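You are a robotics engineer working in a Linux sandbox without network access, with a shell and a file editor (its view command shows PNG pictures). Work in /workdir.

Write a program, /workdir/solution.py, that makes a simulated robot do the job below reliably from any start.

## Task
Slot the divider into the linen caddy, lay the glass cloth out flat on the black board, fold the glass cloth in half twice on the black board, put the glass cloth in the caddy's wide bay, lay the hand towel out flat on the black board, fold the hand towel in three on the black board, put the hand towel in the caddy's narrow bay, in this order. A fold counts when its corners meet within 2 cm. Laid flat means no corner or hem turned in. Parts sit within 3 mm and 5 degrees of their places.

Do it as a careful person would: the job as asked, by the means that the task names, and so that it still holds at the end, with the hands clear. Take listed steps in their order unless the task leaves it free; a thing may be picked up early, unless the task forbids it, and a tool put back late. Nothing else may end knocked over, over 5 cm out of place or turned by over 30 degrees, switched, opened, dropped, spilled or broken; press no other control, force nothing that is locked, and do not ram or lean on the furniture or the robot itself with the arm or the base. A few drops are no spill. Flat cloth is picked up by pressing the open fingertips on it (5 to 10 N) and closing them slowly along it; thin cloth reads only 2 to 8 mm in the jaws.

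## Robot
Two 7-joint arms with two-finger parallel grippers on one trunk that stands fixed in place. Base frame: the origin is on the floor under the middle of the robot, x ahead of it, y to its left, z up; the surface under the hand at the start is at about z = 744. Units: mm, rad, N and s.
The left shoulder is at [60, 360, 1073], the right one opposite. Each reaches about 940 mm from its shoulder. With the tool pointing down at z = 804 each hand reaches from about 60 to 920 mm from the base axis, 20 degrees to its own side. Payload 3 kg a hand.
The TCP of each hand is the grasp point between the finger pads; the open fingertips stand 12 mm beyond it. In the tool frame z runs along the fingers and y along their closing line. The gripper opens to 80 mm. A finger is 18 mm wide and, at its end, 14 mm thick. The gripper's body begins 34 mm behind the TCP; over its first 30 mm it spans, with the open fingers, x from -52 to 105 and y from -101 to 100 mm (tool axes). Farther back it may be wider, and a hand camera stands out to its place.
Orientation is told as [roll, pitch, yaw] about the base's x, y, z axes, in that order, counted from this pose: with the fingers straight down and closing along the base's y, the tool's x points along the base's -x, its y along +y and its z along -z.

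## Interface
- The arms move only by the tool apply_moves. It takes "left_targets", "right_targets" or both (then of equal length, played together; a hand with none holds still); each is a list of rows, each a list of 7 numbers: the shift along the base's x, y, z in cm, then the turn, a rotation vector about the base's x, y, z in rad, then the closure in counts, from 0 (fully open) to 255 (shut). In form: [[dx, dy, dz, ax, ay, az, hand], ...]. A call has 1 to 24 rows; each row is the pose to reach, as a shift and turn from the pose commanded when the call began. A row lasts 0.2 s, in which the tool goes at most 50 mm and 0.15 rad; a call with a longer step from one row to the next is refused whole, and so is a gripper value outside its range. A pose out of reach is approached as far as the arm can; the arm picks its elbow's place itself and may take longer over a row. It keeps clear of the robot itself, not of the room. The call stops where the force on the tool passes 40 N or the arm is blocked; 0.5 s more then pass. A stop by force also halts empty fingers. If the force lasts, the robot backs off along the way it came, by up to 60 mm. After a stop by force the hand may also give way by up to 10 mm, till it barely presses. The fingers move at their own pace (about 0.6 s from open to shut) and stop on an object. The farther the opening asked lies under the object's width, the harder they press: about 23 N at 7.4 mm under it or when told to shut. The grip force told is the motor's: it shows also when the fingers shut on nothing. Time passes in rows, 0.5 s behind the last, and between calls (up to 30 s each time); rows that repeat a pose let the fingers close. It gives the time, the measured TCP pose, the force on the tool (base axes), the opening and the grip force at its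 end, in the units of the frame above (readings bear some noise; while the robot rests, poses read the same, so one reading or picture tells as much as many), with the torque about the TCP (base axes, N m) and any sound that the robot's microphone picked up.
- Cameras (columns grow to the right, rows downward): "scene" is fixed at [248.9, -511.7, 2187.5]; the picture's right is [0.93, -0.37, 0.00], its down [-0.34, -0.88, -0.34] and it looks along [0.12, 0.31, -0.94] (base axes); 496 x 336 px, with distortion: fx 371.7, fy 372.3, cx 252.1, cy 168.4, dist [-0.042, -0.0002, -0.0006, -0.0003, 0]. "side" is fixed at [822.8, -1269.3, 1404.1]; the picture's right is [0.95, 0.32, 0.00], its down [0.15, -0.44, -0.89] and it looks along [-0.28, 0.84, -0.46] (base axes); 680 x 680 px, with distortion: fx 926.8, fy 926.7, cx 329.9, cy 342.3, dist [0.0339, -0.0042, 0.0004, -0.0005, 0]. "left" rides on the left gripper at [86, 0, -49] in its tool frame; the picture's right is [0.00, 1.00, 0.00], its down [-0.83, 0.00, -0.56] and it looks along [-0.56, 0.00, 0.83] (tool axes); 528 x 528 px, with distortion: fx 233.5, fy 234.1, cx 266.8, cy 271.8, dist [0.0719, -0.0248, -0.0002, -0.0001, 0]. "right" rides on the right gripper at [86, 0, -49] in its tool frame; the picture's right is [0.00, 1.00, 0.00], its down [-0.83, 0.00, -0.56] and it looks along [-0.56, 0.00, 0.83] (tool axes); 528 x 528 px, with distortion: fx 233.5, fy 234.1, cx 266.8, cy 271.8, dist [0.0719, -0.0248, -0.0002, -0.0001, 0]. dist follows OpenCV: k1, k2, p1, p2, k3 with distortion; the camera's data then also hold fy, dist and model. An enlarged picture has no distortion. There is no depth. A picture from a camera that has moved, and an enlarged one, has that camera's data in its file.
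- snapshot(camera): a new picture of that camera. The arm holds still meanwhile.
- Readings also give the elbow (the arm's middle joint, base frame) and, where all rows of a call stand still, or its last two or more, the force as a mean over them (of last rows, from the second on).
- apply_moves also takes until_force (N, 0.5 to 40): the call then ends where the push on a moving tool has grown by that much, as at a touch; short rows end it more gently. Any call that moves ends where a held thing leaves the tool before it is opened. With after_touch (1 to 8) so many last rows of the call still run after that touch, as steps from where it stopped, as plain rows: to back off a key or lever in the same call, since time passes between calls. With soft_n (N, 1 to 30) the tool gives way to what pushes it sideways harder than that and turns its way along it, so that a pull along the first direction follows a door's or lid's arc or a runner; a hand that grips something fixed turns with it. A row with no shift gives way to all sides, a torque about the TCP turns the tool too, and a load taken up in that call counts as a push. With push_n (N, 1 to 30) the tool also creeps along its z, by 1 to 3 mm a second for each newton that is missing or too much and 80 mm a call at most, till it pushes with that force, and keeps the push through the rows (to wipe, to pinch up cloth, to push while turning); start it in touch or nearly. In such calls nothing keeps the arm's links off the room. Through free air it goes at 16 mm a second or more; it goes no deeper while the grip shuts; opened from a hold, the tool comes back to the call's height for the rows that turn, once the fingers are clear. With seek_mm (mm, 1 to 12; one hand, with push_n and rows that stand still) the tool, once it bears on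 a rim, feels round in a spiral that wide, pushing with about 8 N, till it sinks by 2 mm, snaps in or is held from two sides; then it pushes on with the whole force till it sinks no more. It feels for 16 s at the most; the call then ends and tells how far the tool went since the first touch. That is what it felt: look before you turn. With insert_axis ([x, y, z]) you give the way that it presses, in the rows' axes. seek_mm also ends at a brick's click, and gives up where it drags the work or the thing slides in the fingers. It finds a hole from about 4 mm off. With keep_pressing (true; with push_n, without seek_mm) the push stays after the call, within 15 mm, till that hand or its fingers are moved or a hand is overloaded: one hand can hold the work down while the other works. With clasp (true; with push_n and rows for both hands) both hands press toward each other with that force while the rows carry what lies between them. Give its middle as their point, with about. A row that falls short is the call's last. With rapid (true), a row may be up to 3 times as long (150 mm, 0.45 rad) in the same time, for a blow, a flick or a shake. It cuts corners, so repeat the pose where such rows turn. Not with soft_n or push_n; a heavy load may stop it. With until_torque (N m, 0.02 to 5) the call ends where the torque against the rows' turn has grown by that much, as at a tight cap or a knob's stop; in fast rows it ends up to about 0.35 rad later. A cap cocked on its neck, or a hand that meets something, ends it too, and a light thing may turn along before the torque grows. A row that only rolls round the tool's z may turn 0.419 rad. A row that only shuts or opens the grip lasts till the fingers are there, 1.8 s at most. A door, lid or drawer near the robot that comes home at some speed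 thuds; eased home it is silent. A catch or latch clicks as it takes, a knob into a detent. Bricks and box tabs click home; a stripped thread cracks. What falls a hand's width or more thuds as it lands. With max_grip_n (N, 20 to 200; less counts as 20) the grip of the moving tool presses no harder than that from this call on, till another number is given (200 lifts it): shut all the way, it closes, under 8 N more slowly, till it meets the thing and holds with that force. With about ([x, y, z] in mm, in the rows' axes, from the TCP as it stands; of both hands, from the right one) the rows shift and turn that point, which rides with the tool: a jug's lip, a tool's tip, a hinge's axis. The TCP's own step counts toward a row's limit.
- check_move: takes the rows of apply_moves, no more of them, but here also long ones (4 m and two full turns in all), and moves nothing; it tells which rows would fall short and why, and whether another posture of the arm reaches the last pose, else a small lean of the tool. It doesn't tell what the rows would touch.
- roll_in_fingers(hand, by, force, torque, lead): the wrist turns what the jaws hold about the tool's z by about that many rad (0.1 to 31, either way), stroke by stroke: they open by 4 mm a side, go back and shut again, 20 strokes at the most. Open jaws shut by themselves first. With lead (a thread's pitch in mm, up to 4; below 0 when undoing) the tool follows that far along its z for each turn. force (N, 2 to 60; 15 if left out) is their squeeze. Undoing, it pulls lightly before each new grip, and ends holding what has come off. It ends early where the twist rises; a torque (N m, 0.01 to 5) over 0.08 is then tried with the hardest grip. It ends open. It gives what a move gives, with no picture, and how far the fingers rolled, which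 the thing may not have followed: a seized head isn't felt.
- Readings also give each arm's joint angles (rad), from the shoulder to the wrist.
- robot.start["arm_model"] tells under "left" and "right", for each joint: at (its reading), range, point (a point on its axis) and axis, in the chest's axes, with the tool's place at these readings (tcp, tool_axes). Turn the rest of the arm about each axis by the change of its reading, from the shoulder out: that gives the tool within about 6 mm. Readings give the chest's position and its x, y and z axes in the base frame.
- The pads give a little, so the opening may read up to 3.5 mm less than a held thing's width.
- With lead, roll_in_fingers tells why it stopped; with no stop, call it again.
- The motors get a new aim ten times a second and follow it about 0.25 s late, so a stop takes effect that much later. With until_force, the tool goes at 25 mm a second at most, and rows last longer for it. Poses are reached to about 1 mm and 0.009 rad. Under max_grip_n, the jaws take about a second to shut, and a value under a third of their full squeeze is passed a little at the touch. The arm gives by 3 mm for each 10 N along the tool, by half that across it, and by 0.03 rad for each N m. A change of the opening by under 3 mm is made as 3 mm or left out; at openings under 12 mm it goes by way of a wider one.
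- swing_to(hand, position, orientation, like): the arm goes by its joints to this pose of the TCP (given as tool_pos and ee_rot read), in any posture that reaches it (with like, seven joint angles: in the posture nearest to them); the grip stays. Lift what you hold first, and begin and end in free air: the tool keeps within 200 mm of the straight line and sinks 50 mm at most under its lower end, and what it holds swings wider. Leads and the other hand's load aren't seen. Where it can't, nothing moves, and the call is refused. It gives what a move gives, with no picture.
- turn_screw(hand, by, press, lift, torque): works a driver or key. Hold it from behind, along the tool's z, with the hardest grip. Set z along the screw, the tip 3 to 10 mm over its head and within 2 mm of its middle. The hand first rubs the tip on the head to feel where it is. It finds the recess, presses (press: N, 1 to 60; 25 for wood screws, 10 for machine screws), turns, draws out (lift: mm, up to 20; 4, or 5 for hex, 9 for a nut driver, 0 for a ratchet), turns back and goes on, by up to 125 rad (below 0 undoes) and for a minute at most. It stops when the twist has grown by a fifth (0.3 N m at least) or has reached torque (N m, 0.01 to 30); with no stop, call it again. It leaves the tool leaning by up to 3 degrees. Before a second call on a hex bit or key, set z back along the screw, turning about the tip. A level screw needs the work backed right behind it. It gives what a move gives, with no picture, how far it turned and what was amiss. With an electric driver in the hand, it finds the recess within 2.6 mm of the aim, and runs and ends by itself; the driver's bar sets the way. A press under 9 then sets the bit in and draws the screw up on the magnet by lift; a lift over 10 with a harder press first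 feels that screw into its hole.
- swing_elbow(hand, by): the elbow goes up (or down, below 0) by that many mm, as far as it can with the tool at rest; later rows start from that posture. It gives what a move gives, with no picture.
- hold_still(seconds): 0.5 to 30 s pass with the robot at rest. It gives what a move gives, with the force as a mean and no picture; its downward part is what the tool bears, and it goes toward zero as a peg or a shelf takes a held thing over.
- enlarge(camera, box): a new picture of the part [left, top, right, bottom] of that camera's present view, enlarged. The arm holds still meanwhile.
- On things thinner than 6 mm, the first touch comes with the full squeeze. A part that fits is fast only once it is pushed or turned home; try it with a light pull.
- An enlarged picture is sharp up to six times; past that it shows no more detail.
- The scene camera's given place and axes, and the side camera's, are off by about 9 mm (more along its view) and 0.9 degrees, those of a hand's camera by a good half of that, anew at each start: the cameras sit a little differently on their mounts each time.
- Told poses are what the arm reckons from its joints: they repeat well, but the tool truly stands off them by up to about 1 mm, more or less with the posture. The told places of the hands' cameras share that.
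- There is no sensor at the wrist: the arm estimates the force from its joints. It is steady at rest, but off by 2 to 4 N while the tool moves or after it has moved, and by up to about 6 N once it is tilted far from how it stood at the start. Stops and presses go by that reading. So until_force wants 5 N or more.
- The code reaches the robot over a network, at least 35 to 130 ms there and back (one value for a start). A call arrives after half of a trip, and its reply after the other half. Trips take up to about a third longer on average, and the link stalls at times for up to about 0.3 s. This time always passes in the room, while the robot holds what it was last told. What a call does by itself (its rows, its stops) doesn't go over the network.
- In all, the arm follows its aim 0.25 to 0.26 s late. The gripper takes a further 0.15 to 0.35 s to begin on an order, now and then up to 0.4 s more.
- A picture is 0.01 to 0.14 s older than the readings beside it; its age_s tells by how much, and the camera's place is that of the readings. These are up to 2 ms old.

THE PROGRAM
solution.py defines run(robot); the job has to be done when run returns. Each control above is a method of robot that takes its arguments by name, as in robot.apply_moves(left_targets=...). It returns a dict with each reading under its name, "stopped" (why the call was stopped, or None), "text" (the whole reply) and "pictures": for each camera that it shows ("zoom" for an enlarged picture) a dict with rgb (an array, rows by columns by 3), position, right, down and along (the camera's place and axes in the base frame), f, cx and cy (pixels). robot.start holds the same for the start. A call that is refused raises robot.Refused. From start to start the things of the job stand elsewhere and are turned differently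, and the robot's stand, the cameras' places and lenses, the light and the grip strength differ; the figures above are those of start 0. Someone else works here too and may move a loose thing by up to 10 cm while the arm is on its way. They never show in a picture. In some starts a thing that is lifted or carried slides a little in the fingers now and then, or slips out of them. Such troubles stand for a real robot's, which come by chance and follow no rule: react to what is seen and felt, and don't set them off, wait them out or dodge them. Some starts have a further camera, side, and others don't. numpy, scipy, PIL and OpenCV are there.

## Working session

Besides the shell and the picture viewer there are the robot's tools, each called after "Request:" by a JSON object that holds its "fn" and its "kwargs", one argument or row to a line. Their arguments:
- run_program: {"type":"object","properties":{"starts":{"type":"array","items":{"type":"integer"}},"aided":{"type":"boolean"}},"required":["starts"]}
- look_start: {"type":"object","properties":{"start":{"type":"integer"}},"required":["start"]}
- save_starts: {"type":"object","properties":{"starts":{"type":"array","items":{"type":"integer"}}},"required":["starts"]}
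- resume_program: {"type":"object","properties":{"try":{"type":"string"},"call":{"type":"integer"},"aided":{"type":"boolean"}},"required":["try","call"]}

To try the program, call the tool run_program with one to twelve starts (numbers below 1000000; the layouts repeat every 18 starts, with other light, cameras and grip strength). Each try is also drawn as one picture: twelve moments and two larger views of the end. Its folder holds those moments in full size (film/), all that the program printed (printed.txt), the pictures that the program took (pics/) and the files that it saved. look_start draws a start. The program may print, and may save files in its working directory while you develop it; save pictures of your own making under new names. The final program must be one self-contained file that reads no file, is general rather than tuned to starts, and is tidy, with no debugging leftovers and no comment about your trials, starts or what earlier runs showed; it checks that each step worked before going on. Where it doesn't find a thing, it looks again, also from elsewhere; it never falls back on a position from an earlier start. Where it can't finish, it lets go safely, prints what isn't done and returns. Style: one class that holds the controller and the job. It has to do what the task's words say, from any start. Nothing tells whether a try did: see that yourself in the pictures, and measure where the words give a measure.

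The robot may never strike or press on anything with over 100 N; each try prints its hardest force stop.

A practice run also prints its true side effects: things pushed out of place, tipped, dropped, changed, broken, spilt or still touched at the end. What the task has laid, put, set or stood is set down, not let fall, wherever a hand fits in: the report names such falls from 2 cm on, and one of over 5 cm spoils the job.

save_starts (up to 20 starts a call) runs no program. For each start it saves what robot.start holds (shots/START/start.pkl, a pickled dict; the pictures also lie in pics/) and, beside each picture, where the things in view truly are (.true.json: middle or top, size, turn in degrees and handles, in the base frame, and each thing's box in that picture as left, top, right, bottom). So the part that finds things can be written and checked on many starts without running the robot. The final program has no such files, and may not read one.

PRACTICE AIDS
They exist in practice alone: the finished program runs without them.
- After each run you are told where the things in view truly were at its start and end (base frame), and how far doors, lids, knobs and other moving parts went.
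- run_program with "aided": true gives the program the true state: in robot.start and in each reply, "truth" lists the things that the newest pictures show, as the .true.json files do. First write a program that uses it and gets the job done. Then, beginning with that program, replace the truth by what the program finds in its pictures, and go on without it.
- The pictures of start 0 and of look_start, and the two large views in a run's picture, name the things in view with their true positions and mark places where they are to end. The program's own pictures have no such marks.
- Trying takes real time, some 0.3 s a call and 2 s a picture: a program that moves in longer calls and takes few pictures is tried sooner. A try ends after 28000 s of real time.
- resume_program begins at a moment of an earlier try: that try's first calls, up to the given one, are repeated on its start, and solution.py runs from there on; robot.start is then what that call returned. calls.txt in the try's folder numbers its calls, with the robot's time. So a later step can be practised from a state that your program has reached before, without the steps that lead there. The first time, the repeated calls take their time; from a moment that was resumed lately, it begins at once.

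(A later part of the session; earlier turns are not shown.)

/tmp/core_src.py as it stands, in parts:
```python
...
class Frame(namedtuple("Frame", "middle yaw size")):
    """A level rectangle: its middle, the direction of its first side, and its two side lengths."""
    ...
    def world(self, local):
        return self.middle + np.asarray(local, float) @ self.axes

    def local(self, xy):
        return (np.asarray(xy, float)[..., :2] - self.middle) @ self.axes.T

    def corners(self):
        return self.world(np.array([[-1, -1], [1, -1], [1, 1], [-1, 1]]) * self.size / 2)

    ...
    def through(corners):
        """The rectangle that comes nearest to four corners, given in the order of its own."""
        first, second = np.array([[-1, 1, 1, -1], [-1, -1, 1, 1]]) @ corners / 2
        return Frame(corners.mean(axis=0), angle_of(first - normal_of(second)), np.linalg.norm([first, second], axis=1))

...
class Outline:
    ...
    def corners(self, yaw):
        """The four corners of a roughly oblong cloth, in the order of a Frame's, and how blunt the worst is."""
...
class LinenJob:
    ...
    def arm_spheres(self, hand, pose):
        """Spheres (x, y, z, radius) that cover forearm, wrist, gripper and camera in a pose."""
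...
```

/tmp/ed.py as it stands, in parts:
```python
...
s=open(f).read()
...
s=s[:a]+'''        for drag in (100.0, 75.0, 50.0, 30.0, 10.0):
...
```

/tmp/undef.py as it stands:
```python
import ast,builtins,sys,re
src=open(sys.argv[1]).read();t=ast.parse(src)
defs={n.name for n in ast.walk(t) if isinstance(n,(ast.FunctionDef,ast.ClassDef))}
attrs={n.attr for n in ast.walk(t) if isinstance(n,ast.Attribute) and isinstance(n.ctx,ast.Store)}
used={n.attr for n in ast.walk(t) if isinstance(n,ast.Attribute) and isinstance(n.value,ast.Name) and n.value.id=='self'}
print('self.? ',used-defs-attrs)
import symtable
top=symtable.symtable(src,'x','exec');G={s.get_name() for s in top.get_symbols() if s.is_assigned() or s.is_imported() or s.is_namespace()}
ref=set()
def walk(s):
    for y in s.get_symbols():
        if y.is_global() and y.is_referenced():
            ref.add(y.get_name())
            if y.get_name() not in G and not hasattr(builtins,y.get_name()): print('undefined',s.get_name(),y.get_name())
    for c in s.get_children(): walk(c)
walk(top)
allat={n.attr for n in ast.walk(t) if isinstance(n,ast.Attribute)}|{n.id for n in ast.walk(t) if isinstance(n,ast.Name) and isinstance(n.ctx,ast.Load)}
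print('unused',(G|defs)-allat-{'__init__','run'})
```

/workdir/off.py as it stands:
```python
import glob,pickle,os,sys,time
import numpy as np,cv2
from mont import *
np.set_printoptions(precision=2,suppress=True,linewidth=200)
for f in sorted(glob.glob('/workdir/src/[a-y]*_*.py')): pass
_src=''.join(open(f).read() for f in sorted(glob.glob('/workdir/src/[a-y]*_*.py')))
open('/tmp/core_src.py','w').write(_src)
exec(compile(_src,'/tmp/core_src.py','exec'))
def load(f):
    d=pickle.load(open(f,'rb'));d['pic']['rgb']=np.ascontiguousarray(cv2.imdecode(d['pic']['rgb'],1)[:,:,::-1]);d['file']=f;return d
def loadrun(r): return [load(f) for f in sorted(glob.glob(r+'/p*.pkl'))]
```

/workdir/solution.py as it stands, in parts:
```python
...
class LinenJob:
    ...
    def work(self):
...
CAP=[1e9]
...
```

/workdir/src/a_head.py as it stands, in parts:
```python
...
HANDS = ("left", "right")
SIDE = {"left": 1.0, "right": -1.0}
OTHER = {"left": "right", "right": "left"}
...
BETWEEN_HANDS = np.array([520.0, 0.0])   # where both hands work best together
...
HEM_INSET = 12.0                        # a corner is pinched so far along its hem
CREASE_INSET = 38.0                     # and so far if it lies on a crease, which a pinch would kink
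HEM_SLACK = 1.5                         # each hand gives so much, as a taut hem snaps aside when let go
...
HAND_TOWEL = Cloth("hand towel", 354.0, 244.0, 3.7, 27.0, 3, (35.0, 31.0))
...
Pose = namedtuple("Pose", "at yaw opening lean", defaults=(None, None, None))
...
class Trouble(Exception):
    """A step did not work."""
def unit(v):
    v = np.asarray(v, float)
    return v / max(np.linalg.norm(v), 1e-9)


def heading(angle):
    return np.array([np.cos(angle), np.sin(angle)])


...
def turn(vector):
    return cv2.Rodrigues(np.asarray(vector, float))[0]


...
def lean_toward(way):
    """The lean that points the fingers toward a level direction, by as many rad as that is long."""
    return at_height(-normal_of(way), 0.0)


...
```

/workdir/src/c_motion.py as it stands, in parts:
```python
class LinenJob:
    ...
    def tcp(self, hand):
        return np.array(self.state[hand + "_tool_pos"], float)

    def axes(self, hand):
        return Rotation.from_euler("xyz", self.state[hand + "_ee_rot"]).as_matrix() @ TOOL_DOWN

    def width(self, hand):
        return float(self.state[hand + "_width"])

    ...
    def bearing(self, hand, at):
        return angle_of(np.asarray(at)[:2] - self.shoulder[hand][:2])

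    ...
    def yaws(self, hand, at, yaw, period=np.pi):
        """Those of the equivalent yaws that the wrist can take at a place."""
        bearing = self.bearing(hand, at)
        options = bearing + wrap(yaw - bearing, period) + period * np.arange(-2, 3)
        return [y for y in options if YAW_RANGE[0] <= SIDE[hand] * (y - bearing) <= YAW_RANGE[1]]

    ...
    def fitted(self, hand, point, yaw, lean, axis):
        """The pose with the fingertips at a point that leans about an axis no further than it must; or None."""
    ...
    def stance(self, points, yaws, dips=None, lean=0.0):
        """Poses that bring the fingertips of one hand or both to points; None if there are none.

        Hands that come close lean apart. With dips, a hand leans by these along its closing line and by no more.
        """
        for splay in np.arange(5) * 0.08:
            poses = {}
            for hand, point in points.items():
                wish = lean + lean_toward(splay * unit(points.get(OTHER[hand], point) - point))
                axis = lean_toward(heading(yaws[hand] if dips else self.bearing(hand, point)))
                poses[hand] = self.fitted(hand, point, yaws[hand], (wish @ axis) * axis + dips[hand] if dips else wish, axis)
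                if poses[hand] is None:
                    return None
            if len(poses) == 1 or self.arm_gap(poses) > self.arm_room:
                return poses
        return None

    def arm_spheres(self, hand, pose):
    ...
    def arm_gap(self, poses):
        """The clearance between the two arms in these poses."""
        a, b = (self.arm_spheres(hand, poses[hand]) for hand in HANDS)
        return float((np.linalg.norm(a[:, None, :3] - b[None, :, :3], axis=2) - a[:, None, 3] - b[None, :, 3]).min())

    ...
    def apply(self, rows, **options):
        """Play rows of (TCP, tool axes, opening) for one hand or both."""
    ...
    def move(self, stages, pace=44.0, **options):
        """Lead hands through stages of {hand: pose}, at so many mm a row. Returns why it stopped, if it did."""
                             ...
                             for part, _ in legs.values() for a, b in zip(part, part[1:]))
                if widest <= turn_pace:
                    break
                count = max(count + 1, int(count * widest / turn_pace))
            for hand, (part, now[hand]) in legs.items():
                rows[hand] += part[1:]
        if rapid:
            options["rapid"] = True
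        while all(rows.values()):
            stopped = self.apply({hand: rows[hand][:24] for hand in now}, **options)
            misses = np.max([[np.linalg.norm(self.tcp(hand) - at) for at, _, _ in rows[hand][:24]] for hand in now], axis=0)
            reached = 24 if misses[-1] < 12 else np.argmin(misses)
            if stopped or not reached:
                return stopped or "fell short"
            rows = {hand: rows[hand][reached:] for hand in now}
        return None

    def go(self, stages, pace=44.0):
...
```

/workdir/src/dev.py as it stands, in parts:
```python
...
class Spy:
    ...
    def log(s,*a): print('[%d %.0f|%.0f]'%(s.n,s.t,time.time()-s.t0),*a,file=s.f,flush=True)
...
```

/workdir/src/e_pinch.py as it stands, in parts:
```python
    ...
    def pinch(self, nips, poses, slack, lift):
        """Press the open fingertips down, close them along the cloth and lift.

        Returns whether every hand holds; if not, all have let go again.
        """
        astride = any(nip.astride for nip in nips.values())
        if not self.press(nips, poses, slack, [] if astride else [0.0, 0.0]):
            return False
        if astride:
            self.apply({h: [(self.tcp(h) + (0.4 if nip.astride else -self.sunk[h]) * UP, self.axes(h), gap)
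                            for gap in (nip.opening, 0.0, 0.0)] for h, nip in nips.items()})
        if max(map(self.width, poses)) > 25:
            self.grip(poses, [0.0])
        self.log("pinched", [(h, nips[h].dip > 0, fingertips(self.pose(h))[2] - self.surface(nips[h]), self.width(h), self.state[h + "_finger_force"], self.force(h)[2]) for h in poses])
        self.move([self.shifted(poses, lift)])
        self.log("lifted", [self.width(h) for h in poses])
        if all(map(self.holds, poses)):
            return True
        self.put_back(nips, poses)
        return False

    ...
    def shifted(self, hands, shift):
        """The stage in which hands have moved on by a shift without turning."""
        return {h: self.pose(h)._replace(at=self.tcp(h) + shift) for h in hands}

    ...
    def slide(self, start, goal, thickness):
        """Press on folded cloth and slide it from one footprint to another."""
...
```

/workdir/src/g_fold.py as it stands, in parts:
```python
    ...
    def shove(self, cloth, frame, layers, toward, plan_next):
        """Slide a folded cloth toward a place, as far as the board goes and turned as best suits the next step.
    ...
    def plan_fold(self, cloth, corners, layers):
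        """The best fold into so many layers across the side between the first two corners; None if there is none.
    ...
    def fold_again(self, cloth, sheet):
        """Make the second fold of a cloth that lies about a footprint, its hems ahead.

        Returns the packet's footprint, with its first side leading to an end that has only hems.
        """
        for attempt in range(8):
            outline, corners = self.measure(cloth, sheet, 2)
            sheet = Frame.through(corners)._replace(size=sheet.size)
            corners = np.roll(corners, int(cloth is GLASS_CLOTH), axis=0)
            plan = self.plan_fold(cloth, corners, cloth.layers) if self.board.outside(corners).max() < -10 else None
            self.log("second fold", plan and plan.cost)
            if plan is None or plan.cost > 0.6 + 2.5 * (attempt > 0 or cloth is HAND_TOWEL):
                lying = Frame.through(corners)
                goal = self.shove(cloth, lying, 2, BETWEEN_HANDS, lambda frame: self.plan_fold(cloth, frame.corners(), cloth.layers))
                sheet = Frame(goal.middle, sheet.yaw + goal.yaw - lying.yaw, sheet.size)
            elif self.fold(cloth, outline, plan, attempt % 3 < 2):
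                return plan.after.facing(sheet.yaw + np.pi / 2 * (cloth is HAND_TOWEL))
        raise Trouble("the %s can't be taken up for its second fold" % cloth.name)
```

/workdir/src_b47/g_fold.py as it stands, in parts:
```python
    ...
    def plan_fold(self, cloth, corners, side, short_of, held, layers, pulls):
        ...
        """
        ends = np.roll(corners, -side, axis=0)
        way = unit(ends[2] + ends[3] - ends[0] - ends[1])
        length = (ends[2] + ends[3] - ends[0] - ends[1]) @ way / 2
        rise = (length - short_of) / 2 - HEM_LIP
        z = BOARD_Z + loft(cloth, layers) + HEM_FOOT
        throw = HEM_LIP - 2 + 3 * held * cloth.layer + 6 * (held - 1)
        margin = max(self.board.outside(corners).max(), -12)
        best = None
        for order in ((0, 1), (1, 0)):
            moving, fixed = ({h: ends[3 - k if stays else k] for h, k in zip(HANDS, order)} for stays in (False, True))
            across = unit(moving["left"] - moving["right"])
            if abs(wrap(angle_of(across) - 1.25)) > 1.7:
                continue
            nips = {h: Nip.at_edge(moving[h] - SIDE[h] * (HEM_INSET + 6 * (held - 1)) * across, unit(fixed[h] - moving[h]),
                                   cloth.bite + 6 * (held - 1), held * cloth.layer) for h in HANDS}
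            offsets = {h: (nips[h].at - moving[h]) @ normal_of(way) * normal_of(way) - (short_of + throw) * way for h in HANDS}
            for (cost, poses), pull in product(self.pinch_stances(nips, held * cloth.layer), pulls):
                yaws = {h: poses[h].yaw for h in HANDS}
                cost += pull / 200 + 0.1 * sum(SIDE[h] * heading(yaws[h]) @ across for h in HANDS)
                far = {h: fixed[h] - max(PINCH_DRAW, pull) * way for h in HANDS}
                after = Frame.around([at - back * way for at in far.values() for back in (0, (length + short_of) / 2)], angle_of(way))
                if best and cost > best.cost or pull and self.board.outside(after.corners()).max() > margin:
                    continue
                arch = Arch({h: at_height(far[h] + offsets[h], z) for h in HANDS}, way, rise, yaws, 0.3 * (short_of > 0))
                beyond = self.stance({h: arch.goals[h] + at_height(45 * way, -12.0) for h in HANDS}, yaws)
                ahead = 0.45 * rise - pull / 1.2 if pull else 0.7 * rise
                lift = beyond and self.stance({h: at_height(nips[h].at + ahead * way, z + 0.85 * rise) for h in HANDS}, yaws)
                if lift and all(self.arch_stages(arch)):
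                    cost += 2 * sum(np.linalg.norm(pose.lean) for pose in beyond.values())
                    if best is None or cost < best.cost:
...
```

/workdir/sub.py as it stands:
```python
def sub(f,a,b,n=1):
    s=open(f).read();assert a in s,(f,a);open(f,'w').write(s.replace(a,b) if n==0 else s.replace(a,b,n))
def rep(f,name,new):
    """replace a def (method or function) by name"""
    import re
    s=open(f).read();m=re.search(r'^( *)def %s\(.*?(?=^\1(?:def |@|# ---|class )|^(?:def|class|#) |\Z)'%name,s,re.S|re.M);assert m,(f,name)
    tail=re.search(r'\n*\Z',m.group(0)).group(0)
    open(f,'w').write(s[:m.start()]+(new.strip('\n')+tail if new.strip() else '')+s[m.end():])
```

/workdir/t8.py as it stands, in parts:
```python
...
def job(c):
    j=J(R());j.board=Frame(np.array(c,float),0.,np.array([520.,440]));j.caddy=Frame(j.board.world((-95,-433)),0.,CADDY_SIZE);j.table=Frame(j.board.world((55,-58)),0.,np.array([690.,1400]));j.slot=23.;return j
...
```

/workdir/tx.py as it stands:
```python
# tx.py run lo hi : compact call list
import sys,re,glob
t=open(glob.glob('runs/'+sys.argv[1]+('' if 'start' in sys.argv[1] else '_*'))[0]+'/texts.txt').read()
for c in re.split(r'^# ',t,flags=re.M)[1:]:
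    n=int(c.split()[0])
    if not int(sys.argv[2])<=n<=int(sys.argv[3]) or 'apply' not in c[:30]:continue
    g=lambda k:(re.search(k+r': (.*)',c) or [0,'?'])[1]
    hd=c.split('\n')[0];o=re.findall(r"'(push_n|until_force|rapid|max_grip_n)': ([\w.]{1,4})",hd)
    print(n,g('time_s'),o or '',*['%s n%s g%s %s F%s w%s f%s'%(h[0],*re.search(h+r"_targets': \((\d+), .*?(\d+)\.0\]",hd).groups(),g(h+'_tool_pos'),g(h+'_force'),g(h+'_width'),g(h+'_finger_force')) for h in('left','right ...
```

```bash
cd /workdir && python3 tx.py 080_start27 20 24 | cut -c1-400; sed -n 1,30p t8.py; cat t14.py
```

```text
20 310.7  l n5 g121 [382.2, -171.6, 787.2] F[-1.5, 1.0, -0.3] w41.6 f0.0 r n5 g121 [363.3, -330.2, 776.9] F[-1.1, -0.9, 1.2] w41.6 f0.1 
21 311.7  l n2 g121 [382.5, -172.1, 764.2] F[-0.4, 0.0, 0.0] w41.6 f0.0 r n2 g121 [363.9, -329.5, 764.7] F[-0.3, -1.6, 1.3] w41.6 f0.0 
22 314.5 [('push_n', '7.5')] l n6 g255 [383.0, -172.9, 758.3] F[0.2, 0.6, 8.9] w2.4 f42.0 r n6 g255 [364.7, -329.5, 758.6] F[0.6, 0.3, 8.3] w2.1 f41.9 
23 315.2  l n1 g255 [383.0, -172.9, 758.6] F[-0.7, -1.2, 1.9] w2.4 f41.8 r n1 g255 [364.8, -329.5, 758.7] F[-1.8, 0.5, 4.8] w2.1 f41.9 STOP
24 315.9  l n3 g255 [383.0, -172.8, 758.8] F[-0.4, -1.4, 0.5] w2.4 f42.0 r n3 g255 [364.8, -329.5, 758.9] F[-0.6, -0.3, 2.1] w2.1 f42.3 STOP
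from off import *
class R:
    start=pickle.load(open('shots/0/start.pkl','rb'))
class J(LinenJob):
    out=[]
    def log(s,*a):
        if a[0]=='first fold?':s.out.append('%d/%d:%s,%s,%s'%(a[1],a[2],*['%.1f'%x if x is not None else '-' for x in a[3:]]))
    def dbg(s,*a,**k):pass
def job(c):
    j=J(R());j.board=Frame(np.array(c,float),0.,np.array([520.,440]));j.caddy=Frame(j.board.world((-95,-433)),0.,CADDY_SIZE);j.table=Frame(j.board.world((55,-58)),0.,np.array([690.,1400]));j.slot=23.;return j
BOARDS=[(525,28),(675,-22),(625,-272),(525,-222),(575,-22),(625,28),(575,-322),(525,-72),(525,-372),(625,-222),(525,-272)]
if __name__=='__main__':
  for c in BOARDS:
    j=job(c)
    for cl in(GLASS_CLOTH,HAND_TOWEL):
        t=time.time();j.out=[];pl=j.plan_place(cl.long,cl.short,True);p=j.plan_first_fold(cl,pl.corners())
        print(c,cl.name[0],pl.middle-c,'%.2f'%pl.yaw,*j.out,'%.1fs'%(time.time()-t))
from t8 import *
from multiprocessing import Pool
J.more=1.
def _slide(s,a,b,t):
    s.travel=lambda *a:True
    LinenJob.slide(s,a,b,t)
J.slide=_slide
def f(c):
    j=job(c);out=[]
    for cl in(GLASS_CLOTH,HAND_TOWEL):
        j.heap=Frame(j.board.world((170,380)),0.,np.array([190.,220])) if cl is GLASS_CLOTH else None
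        A=j.plan_place(cl.long,cl.short,True);r=[];t=time.time();S=lambda F:'%s%.2f'%((F.middle-c).astype(int),F.yaw)
        for dx,dy,da in((15,25,-.12),(15,-25,.12),(-15,-25,-.12),(0,0,0)):
            F=Frame(A.middle+(dx,dy),A.yaw+da,A.size);p=j.plan_fold(cl,F.corners(),2);r.append('%.1f'%p.cost if p else '--')
        try:
            r.append(S(p.after));k=np.roll(p.after.corners(),int(cl is GLASS_CLOTH),axis=0);q=j.plan_fold(cl,k,cl.layers)
            r.append('(%.1f)'%q.cost if q else '(-)')
            if q is None or q.cost>.6+2.5*(cl is HAND_TOWEL):
                L=Frame.through(k);g=j.shove(cl,L,2,BETWEEN_HANDS,lambda fr:j.plan_fold(cl,fr.corners(),cl.layers));r.append('shove%.1f'%(g.yaw-L.yaw));q=j.plan_fold(cl,g.corners(),cl.layers)
            r.append('2nd %.1f %s'%(q.cost,S(q.after)))
            for sg in(-1,1):
                P=q.after.facing(q.after.yaw+sg*np.pi/2);w=j.plan_carry(cl,P);r.append('carry %.1f'%w.cost if w else 'nocarry')
        except Exception as e: r.append(repr(e))
        out.append('%s %s %s %.1fs'%(cl.name[0],S(A),' '.join(r),(time.time()-t)))
    return '%s\n  %s\n  %s'%(c,*out)
if __name__=='__main__':
    for o in Pool(2).map(f,BOARDS):print(o)
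```

```bash
cd /workdir && grep -A28 '^# 22 ' runs/080_start27/texts.txt | cut -c1-200 | head -50; grep -l "near the other arm" runs/*/texts.txt
```

```text
# 22 apply_moves {'push_n': 7.5, 'left_targets': (6, [0.0, 0.0, 0.0, 0.0, 0.0, 0.0, 255.0]), 'right_targets': (6, [0.0, 0.0, 0.0, 0.0, 0.0, 0.0, 255.0])} 
 time_s: 314.5
left_tool_pos: [383.0, -172.9, 758.3]
left_ee_rot: [0.031, -0.005, -1.711]
left_force: [0.2, 0.6, 8.9]
left_mean force: [-0.63, -0.22, 5.93]
left_ft_torque: [0.11, 0.12, -0.11]
left_width: 2.4
left_finger_force: 42.0
left_joint angles: [0.887, 0.724, 0.136, 1.906, -0.229, 0.503, -0.522]
left_elbow: [221.9, 143.1, 1256.0]
right_tool_pos: [364.7, -329.5, 758.6]
right_ee_rot: [-0.033, -0.002, 1.437]
right_force: [0.6, 0.3, 8.3]
right_mean force: [0.27, -0.66, 3.61]
right_ft_torque: [-0.04, -0.02, 0.16]
right_width: 2.1
right_finger_force: 41.9
right_joint angles: [0.052, 0.297, 0.187, 2.93, 0.524, -0.129, -1.728]
right_elbow: [229.0, -335.9, 1350.8]
left joints allow a turn about the tool's z of: [1.571, -0.175]
right joints allow a turn about the tool's z of: [0.0, -3.491]
chest position: [-0.2, 0.2, 1073.2]
chest axes: [[1.0, 0.0, 0.0002], [0.0, 1.0, -0.0001], [-0.0002, 0.0001, 1.0]]
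stops so far: 1, the hardest at 40 N
T glass cloth [[646.0, -379.0, 749.0], [364.0, -333.0, 760.0], [337.0, -331.0, 745.0], [651.0, -375.0, 747.0]]
T hand towel [[715.0, 52.0, 743.0], [744.0, -43.0, 765.0], [772.0, 33.0, 761.0], [710.0, 181.0, 746.0]]
# 23 apply_moves {'left_targets': (1, [0.79, -0.11, 2.72, 0.0, -0.0, 0.0, 255.0]), 'right_targets': (1, [0.79, -0.11, 2.72, 0.0, 0.0, -0.0, 255.0])} 
 time_s: 315.2
runs/080_start27/texts.txt
```

```bash
cd /workdir && cat > /tmp/a.py <<'E'
from t8 import *
j=job((575,-322))
def show(P):
    a,b=(j.arm_spheres(h,P[h]) for h in HANDS)
    d=np.linalg.norm(a[:,None,:3]-b[None,:,:3],axis=2)-a[:,None,3]-b[None,:,3]
    o=np.argsort(d.ravel())[:6]
    print([(int(i//d.shape[1]),int(i%d.shape[1]),round(float(d.ravel()[i]))) for i in o])
P={'left':Pose(np.array([383,-172.9,758.3]),-1.711,0,np.zeros(3)),'right':Pose(np.array([364.7,-329.5,758.6]),1.437,0,np.zeros(3))}
show(P)
for sp in(.08,.16):
    u=unit(P['right'].at-P['left'].at)
    show({h:p._replace(lean=lean_toward(sp*u[:2]*SIDE[h])) for h,p in P.items()})
E
PYTHONPATH=. python3 /tmp/a.py; for r in 071 078; do python3 tx.py ${r}_start27 0 400 | grep push_n | cut -c1-200; done; grep -h -B1 -A3 "fell short\|FELL" runs/0[5-8]*/log.txt | cut -c1-250 | head -20
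```

```text
14 313.2 [('push_n', '7.5')] r n5 g32 [578.6, -273.4, 758.3] F[0.2, -2.4, 5.7] w69.6 f0.1 
15 315.2 [('push_n', '6.5')] r n7 g32 [560.4, -301.8, 758.1] F[-0.9, 0.9, 9.6] w69.6 f0.1 
24 327.1 [('push_n', '7.5')] l n6 g255 [685.9, -183.7, 760.0] F[-1.9, -0.4, 7.3] w2.4 f42.0 r n6 g255 [722.5, -360.6, 758.5] F[-3.8, 0.6, 7.7] w2.4 f41.6 
12 260.2 [('push_n', '7.5')] l n6 g255 [729.9, -130.3, 759.9] F[-1.5, 1.6, 7.4] w1.8 f42.1 r n6 g255 [809.3, -407.6, 757.6] F[-1.9, 0.2, 7.3] w1.8 f41.5 
31 287.5 [('push_n', '7.5')] r n5 g32 [486.3, -358.4, 758.3] F[-1.9, -0.5, 3.9] w69.6 f0.4 
32 289.9 [('push_n', '6.5')] r n9 g32 [544.9, -260.7, 758.2] F[-2.9, -1.5, 8.0] w69.6 f0.0 
43 302.5 [('push_n', '7.5')] l n6 g255 [387.1, -150.2, 758.1] F[0.2, -1.3, 8.5] w3.1 f6.7 r n6 g255 [367.4, -328.1, 758.4] F[-0.2, 1.3, 6.0] w3.1 f42.4 Traceback (most recent call last):
  File "/tmp/a.py", line 1, in <module>
    from t8 import *
  File "/workdir/t8.py", line 1, in <module>
    from off import *
  File "/workdir/off.py", line 2, in <module>
    import numpy as np,cv2
ModuleNotFoundError: No module named 'cv2'
```

```bash
cd /workdir && echo $PYTHONPATH; cp /tmp/a.py a_tmp.py && python3 a_tmp.py
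```

```text
[(14, 14, 34), (9, 1, 43), (11, 14, 47), (14, 11, 47), (8, 1, 49), (10, 1, 56)]
[(14, 14, 49), (9, 1, 59), (11, 14, 63), (14, 11, 63), (10, 1, 68), (8, 1, 68)]
[(14, 14, 65), (9, 1, 78), (11, 14, 79), (14, 11, 79), (10, 1, 82), (8, 1, 89)]
```

```bash
cd /workdir && cat runs/*/texts.txt | grep -vE "^(T |#| time_s|left_|right_|chest|left joints|right joints|stops so far|time_s)" | sed -E 's/[0-9.-]+/N/g' | sort | uniq -c | sort -rn | cut -c1-330 | head -30
```

```text
   1639  taken
    898  N times; it has an f, cx and cy of its own
     60 stopped in row N (right hand): the force on the tool passed its limit at N N (the readings are from after the stop); the commanded pose is now the measured one
     24 stopped in row N (left hand): the force on the tool passed its limit at N N (the readings are from after the stop); the commanded pose is now the measured one
     20 stopped in row N (left hand): the force on the tool changed by as much as was asked; the commanded pose now lies on the row's line, as far along as the tool got
     18 stopped in row N (right hand): the force on the tool changed by as much as was asked; the commanded pose now lies on the row's line, as far along as the tool got
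     16 left hand out of reach, approached as far as the arm can: row N (row N: the arm would meet the other arm; short by N mm and N rad)
     13 left hand out of reach, approached as far as the arm can: row N (row N: the arm is stretched; short by N mm and N rad)
     13  every row is in reach
      7 stopped in row N (right hand): the held thing left the tool; the commanded pose is now the measured one
      3 stopped in row N (left hand): the held thing left the tool; the commanded pose is now the measured one
      3 stopped in row N (left hand): the arm was blocked (arm near the other arm); the commanded pose is now the measured one
      3 right hand out of reach, approached as far as the arm can: row N (row N: the arm would meet the other arm; short by N mm and N rad)
      3  right hand would fall short: row N, N, N, N, N, N, N, N, N (row N: the arm is stretched; short by N mm and N rad; no clear posture reaches the last pose from here)
      2  left hand would fall short: row N, N, N, N, N, N, N, N, N (row N: the arm is stretched; short by N mm and N rad; no clear posture reaches the last pose from here)
      1 stopped in row N (right hand): the arm was blocked (arm near the robot's body); the commanded pose is now the measured one
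      1 right hand out of reach, approached as far as the arm can: row N (row N: the arm would meet the robot's body; short by N mm and N rad)
      1 left hand out of reach, approached as far as the arm can: row N (row N: the arm would meet the robot's body; short by N mm and N rad)
      1 left hand out of reach, approached as far as the arm can: row N (row N: joint N at its end (N is at the shoulder); short by N mm and N rad)
      1  right hand would fall short: row N, N, N, N, N, N, N, N, N, N (row N: the arm is stretched; short by N mm and N rad; no clear posture reaches the last pose from here)
      1  right hand would fall short: row N (row N: joint N, N at its end (N is at the shoulder); short by N mm and N rad; no clear posture reaches the last pose from here; it does with the tool turned by [N, N, N] rad about the base axes)
      1  left hand would fall short: row N (row N: joint N, N at its end (N is at the shoulder); short by N mm and N rad; no clear posture reaches the last pose from here; it does with the tool turned by [N, N, N] rad about the base axes)
```

```bash
cd /workdir && cat sub.py && cat > /tmp/p.py <<'E'
from sub import *
sub('src/c_motion.py','''        while all(rows.values()):
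            stopped = self.apply({hand: rows[hand][:24] for hand in now}, **options)
            misses = np.max([[np.linalg.norm(self.tcp(hand) - at) for at, _, _ in rows[hand][:24]] for hand in now], axis=0)
            reached = 24 if misses[-1] < 12 else np.argmin(misses)
            if stopped or not reached:
                return stopped or "fell short"
            rows = {hand: rows[hand][reached:] for hand in now}
        return None
''','''        return self.play(rows, **options)

    def play(self, rows, **options):
        """Play any number of rows; two hands whose arms meet lean apart and go on. Returns why it stopped, if it did."""
        splays = 3 * (len(rows) > 1)
        while all(rows.values()):
            stopped = self.apply({hand: rows[hand][:24] for hand in rows}, **options)
            misses = np.max([[np.linalg.norm(self.tcp(hand) - at) for at, _, _ in rows[hand][:24]] for hand in rows], axis=0)
            reached = 24 if misses[-1] < 12 else np.argmin(misses)
            rows = {hand: rows[hand][reached:] for hand in rows}
            if splays and "other arm" in self.state["text"]:
                splays -= 1
                self.log("SPLAY", reached)
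                for hand in rows:
                    tilt = turn(lean_toward(0.1 * unit((self.tcp(OTHER[hand]) - self.tcp(hand))[:2])))
                    here = self.tcp(hand), self.axes(hand), self.opening[hand]
                    rows[hand] = [(at, tilt @ axes, gap) for at, axes, gap in [here] + rows[hand]]
            elif stopped or not reached:
                return stopped or "fell short"
        return None
''')
sub('src/c_motion.py','''        for splay in np.arange(5) * 0.08:
            poses = {}
            for hand, point in points.items():
                wish = lean + lean_toward(splay * unit(points.get(OTHER[hand], point) - point))
                axis = lean_toward(heading(yaws[hand] if dips else self.bearing(hand, point)))
                poses[hand] = self.fitted(hand, point, yaws[hand], (wish @ axis) * axis + dips[hand] if dips else wish, axis)
                if poses[hand] is None:
                    return None
            if len(poses) == 1 or self.arm_gap(poses) > self.arm_room:
                return poses
        return None
''','''        best = None
        for splay in np.arange(5) * 0.08:
            poses = {}
            for hand, point in points.items():
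                wish = lean + lean_toward(splay * unit(points.get(OTHER[hand], point) - point))
                axis = lean_toward(heading(yaws[hand] if dips else self.bearing(hand, point)))
                poses[hand] = self.fitted(hand, point, yaws[hand], (wish @ axis) * axis + dips[hand] if dips else wish, axis)
                if poses[hand] is None:
                    return best
            spare = np.inf if len(poses) == 1 else self.arm_gap(poses) - self.arm_room
            if spare > 30 - 100 * splay:
                return poses
            best = best or (poses if spare > 0 else None)
        return best
'''.replace('30 - 100 * splay','max(30 - 100 * splay, 0)'))
sub('src/a_head.py','CREASE_INSET = 38.0 ','CREASE_INSET = 33.0 ')
sub('src/e_pinch.py','''        self.move([self.shifted(poses, lift)])
        self.log("lifted", [self.width(h) for h in poses])
        if all(map(self.holds, poses)):
''','''        stopped = self.move([self.shifted(poses, lift)])
        self.log("lifted", [self.width(h) for h in poses])
        if not stopped and all(map(self.holds, poses)):
''')
rep('src/g_fold.py','shove','''    def shove(self, cloth, frame, layers, toward, plan_next, bar=np.inf):
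        """Slide a folded cloth toward a place, as far as the board goes and turned as best suits the next step.

        Returns its new footprint; None, with nothing moved, if the next step wouldn't cost less than a bar there.
        """
        best = bar, None
        for swing in sorted(np.arange(6, -7, -1) * 0.29, key=abs):
            goal = Frame(self.board.middle, frame.yaw + swing, frame.size)
            room = self.board.size / 2 - 32 - np.abs(self.board.local(goal.corners())).max(axis=0)
            if 0.2 * abs(swing) < best[0] and room.min() >= 0:
                goal = goal._replace(middle=self.board.world(np.clip(self.board.local(toward), -room, room)))
                plans = [plan_next(goal._replace(yaw=goal.yaw + play)) for play in (-0.12, 0.12)]
                cost = 0.2 * abs(swing) + max(plan.cost if plan else np.inf for plan in plans)
                best = (cost, goal) if cost < best[0] - 0.05 else best
        if best[1]:
            self.slide(frame, best[1], layers * cloth.layer / 2)
        elif bar == np.inf:
            raise Trouble("the %s can't be brought within reach" % cloth.name)
        return best[1]
''')
sub('src/g_fold.py','''            if plan is None or plan.cost > 0.6 + 2.5 * (attempt > 0 or cloth is HAND_TOWEL):
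                lying = Frame.through(corners)
                goal = self.shove(cloth, lying, 2, BETWEEN_HANDS, lambda frame: self.plan_fold(cloth, frame.corners(), cloth.layers))
                sheet''','''            lying, bar = Frame.through(corners), plan.cost - (2.0 if attempt or cloth is HAND_TOWEL else 0.1) if plan else np.inf
            goal = self.shove(cloth, lying, 2, BETWEEN_HANDS, lambda frame: self.plan_fold(cloth, frame.corners(), cloth.layers), bar)
            if goal:
                sheet''')
E
python3 /tmp/p.py && echo APPLIED
sed -i "s/if q is None or q.cost>.6+2.5\*(cl is HAND_TOWEL):/if 1:/; s/lambda fr:j.plan_fold(cl,fr.corners(),cl.layers));r.append('shove%.1f'%(g.yaw-L.yaw));q=j.plan_fold(cl,g.corners(),cl.layers)/lambda fr:j.plan_fold(cl,fr.corners(),cl.layers),q.cost-(2 if cl is HAND_TOWEL else .1) if q else np.inf)\n                if g: r.append('shove%.1f'%(g.yaw-L.yaw));q=j.plan_fold(cl,g.corners(),cl.layers)/; s/r.append('2nd %.1f %s'%(q.cost,S(q.after)))/r.append('2nd %.1f %s gap%d lean%s'%(q.cost,S(q.after),j.arm_gap(q.poses),np.array([np.linalg.norm(x.lean) for x in q.poses.values()])))/" t14.py; time python3 t14.py
```

```text
def sub(f,a,b,n=1):
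    s=open(f).read();assert a in s,(f,a);open(f,'w').write(s.replace(a,b) if n==0 else s.replace(a,b,n))
def rep(f,name,new):
    """replace a def (method or function) by name"""
    import re
    s=open(f).read();m=re.search(r'^( *)def %s\(.*?(?=^\1(?:def |@|# ---|class )|^(?:def|class|#) |\Z)'%name,s,re.S|re.M);assert m,(f,name)
    tail=re.search(r'\n*\Z',m.group(0)).group(0)
    open(f,'w').write(s[:m.start()]+(new.strip('\n')+tail if new.strip() else '')+s[m.end():])
APPLIED
(525, 28)
  g [0 0]0.05 0.0 -0.0 0.0 0.0 [-98  -4]-3.09 (1.3) shove0.9 2nd 0.7 [ 50 -51]-0.65 gap58 lean[0.09 0.09] carry 0.1 carry 0.1 3.5s
  h [0 0]0.05 0.0 -0.0 0.0 0.0 [50  2]0.05 (0.0) 2nd 0.0 [-1  0]-3.09 gap95 lean[0.05 0.05] carry 0.2 carry 0.2 0.4s
(675, -22)
  g [-25  20]0.00 0.6 0.8 0.5 0.5 [21 19]0.00 (-) shove1.4 2nd 0.7 [-130   30]3.02 gap58 lean[0.09 0.09] carry 0.2 carry 0.2 2.2s
  h [-55   0]0.05 0.0 0.2 0.0 0.0 [-105   -2]-3.09 (0.0) 2nd 0.0 [-53   0]0.05 gap95 lean[0.05 0.05] carry 0.2 carry 0.2 0.3s
(625, -272)
  g [-20  30]0.05 0.9 0.9 0.9 0.7 [-33  29]0.05 (-) shove1.4 2nd 0.9 [ 2 65]-0.07 gap58 lean[0.09 0.09] carry 0.2 carry 0.2 2.3s
  h [-25  15]0.45 0.8 1.2 1.1 1.0 [-70  -6]-2.69 (1.4) 2nd 1.4 [-23  15]0.45 gap42 lean[0.24 0.09] carry 0.2 carry 0.2 1.0s
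(525, -222)
  g [ 5 10]0.15 0.2 0.0 0.5 0.0 [-92  -4]-2.99 (1.7) shove1.5 2nd 0.7 [64 78]0.03 gap58 lean[0.09 0.09] carry 0.2 carry 0.2 2.6s
  h [ 0 30]0.05 0.0 0.3 0.0 -0.0 [-50  27]-3.09 (0.0) 2nd 0.0 [ 1 30]0.05 gap79 lean[0.05 0.05] carry 0.2 carry 0.2 0.6s
(575, -22)
  g [0 0]0.05 0.0 0.2 0.0 0.0 [-98  -4]-3.09 (1.3) shove0.6 2nd 0.7 [ -9 -55]-0.94 gap58 lean[0.09 0.09] carry 0.1 carry 0.1 2.6s
  h [0 0]0.05 0.0 0.0 0.0 0.0 [-50  -2]-3.09 (0.0) 2nd 0.0 [1 0]0.05 gap95 lean[0.05 0.05] carry 0.2 carry 0.2 0.4s
(625, 28)
  g [-25 -19]0.00 0.3 0.7 0.4 0.0 [-123  -20]-3.14 (1.9) shove0.9 2nd 0.8 [ 11 -51]-0.70 gap58 lean[0.09 0.09] carry 0.1 carry 0.1 2.4s
  h [-30 -10]0.05 0.0 0.2 0.0 0.0 [-80 -12]-3.09 (0.0) 2nd 0.0 [-28  -9]0.05 gap95 lean[0.05 0.05] carry 0.2 carry 0.2 0.5s
(575, -322)
  g [-5 15]0.15 0.8 1.6 1.1 0.8 [-18  13]0.15 (-) shove1.4 2nd 0.9 [-124   74]-3.11 gap50 lean[0.09 0.09] carry 0.2 carry 0.2 2.3s
  h [-25  15]0.40 0.9 1.2 1.1 1.1 [-71  -4]-2.74 (1.2) 2nd 1.2 [-23  15]0.40 gap45 lean[0.24 0.06] carry 0.2 carry 0.2 1.0s
(525, -72)
  g [5 0]0.05 0.0 -0.0 0.2 -0.0 [-93  -4]-3.09 (1.1) shove0.6 2nd 0.8 [ 35 -55]-0.94 gap58 lean[0.09 0.09] carry 0.1 carry 0.1 2.6s
  h [0 0]0.05 0.0 0.0 0.0 0.0 [-50  -2]-3.09 (0.0) 2nd 0.0 [1 0]0.05 gap95 lean[0.05 0.05] carry 0.2 carry 0.2 0.4s
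(525, -372)
  g [-5 15]0.15 0.8 1.6 1.1 0.9 [-18  13]0.15 (-) shove1.4 2nd 1.5 [-74  74]-3.11 gap72 lean[0.32 0.03] carry 0.2 carry 0.2 2.3s
  h [-25  15]0.40 1.0 1.6 1.2 1.2 [-71  -4]-2.74 (1.6) 2nd 1.6 [-23  15]0.40 gap42 lean[0.24 0.06] carry 0.2 carry 0.2 1.3s
(625, -222)
  g [-20  30]0.05 0.6 0.8 0.6 0.6 [-33  29]0.05 (-) shove1.4 2nd 0.7 [ 2 65]-0.07 gap58 lean[0.09 0.09] carry 0.2 carry 0.2 1.8s
  h [-55  60]0.05 0.0 0.1 0.0 0.0 [-4 62]0.05 (0.0) 2nd 0.0 [-56  59]-3.09 gap76 lean[0.05 0.05] carry 0.2 carry 0.2 0.4s
(525, -272)
  g [ 0 10]0.15 0.4 0.0 0.9 0.1 [-97  -4]-2.99 (-) shove-1.7 2nd 0.7 [-74  79]3.12 gap58 lean[0.09 0.09] carry 0.2 carry 0.2 2.4s
  h [-10  45]0.10 0.0 0.6 0.2 0.1 [-59  39]-3.04 (0.1) 2nd 0.1 [-8 45]0.10 gap56 lean[0.05 0.05] carry 0.2 carry 0.2 0.7s
real	0m20.854s
user	0m38.254s
sys	0m0.169s
```

```bash
cd /workdir && cat > /tmp/p.py <<'E'
from sub import *
sub('src/c_motion.py','''if splays and "other arm" in self.state["text"]:''','''if splays and (stopped or reached < 24) and "other arm" in self.state["text"]:''')
E
python3 /tmp/p.py && echo APPLIED
cat > exp/e21.py <<'E'
VAR=0
CAP[0]=4500
class Exp(Dev):
    sidepics=();tries=9;rounds=2;leeway=80
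    def main(s):
        s.work()
E
./mk.sh e21; python3 /tmp/undef.py solution.py
```

```text
APPLIED
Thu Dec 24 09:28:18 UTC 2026
self.?  {'yaw', 'at', 'closing', 'rounds', 'tries', 'leeway'}
unused {'__getattr__', 'jaws', 'restore', 'json', 'VAR'}
```

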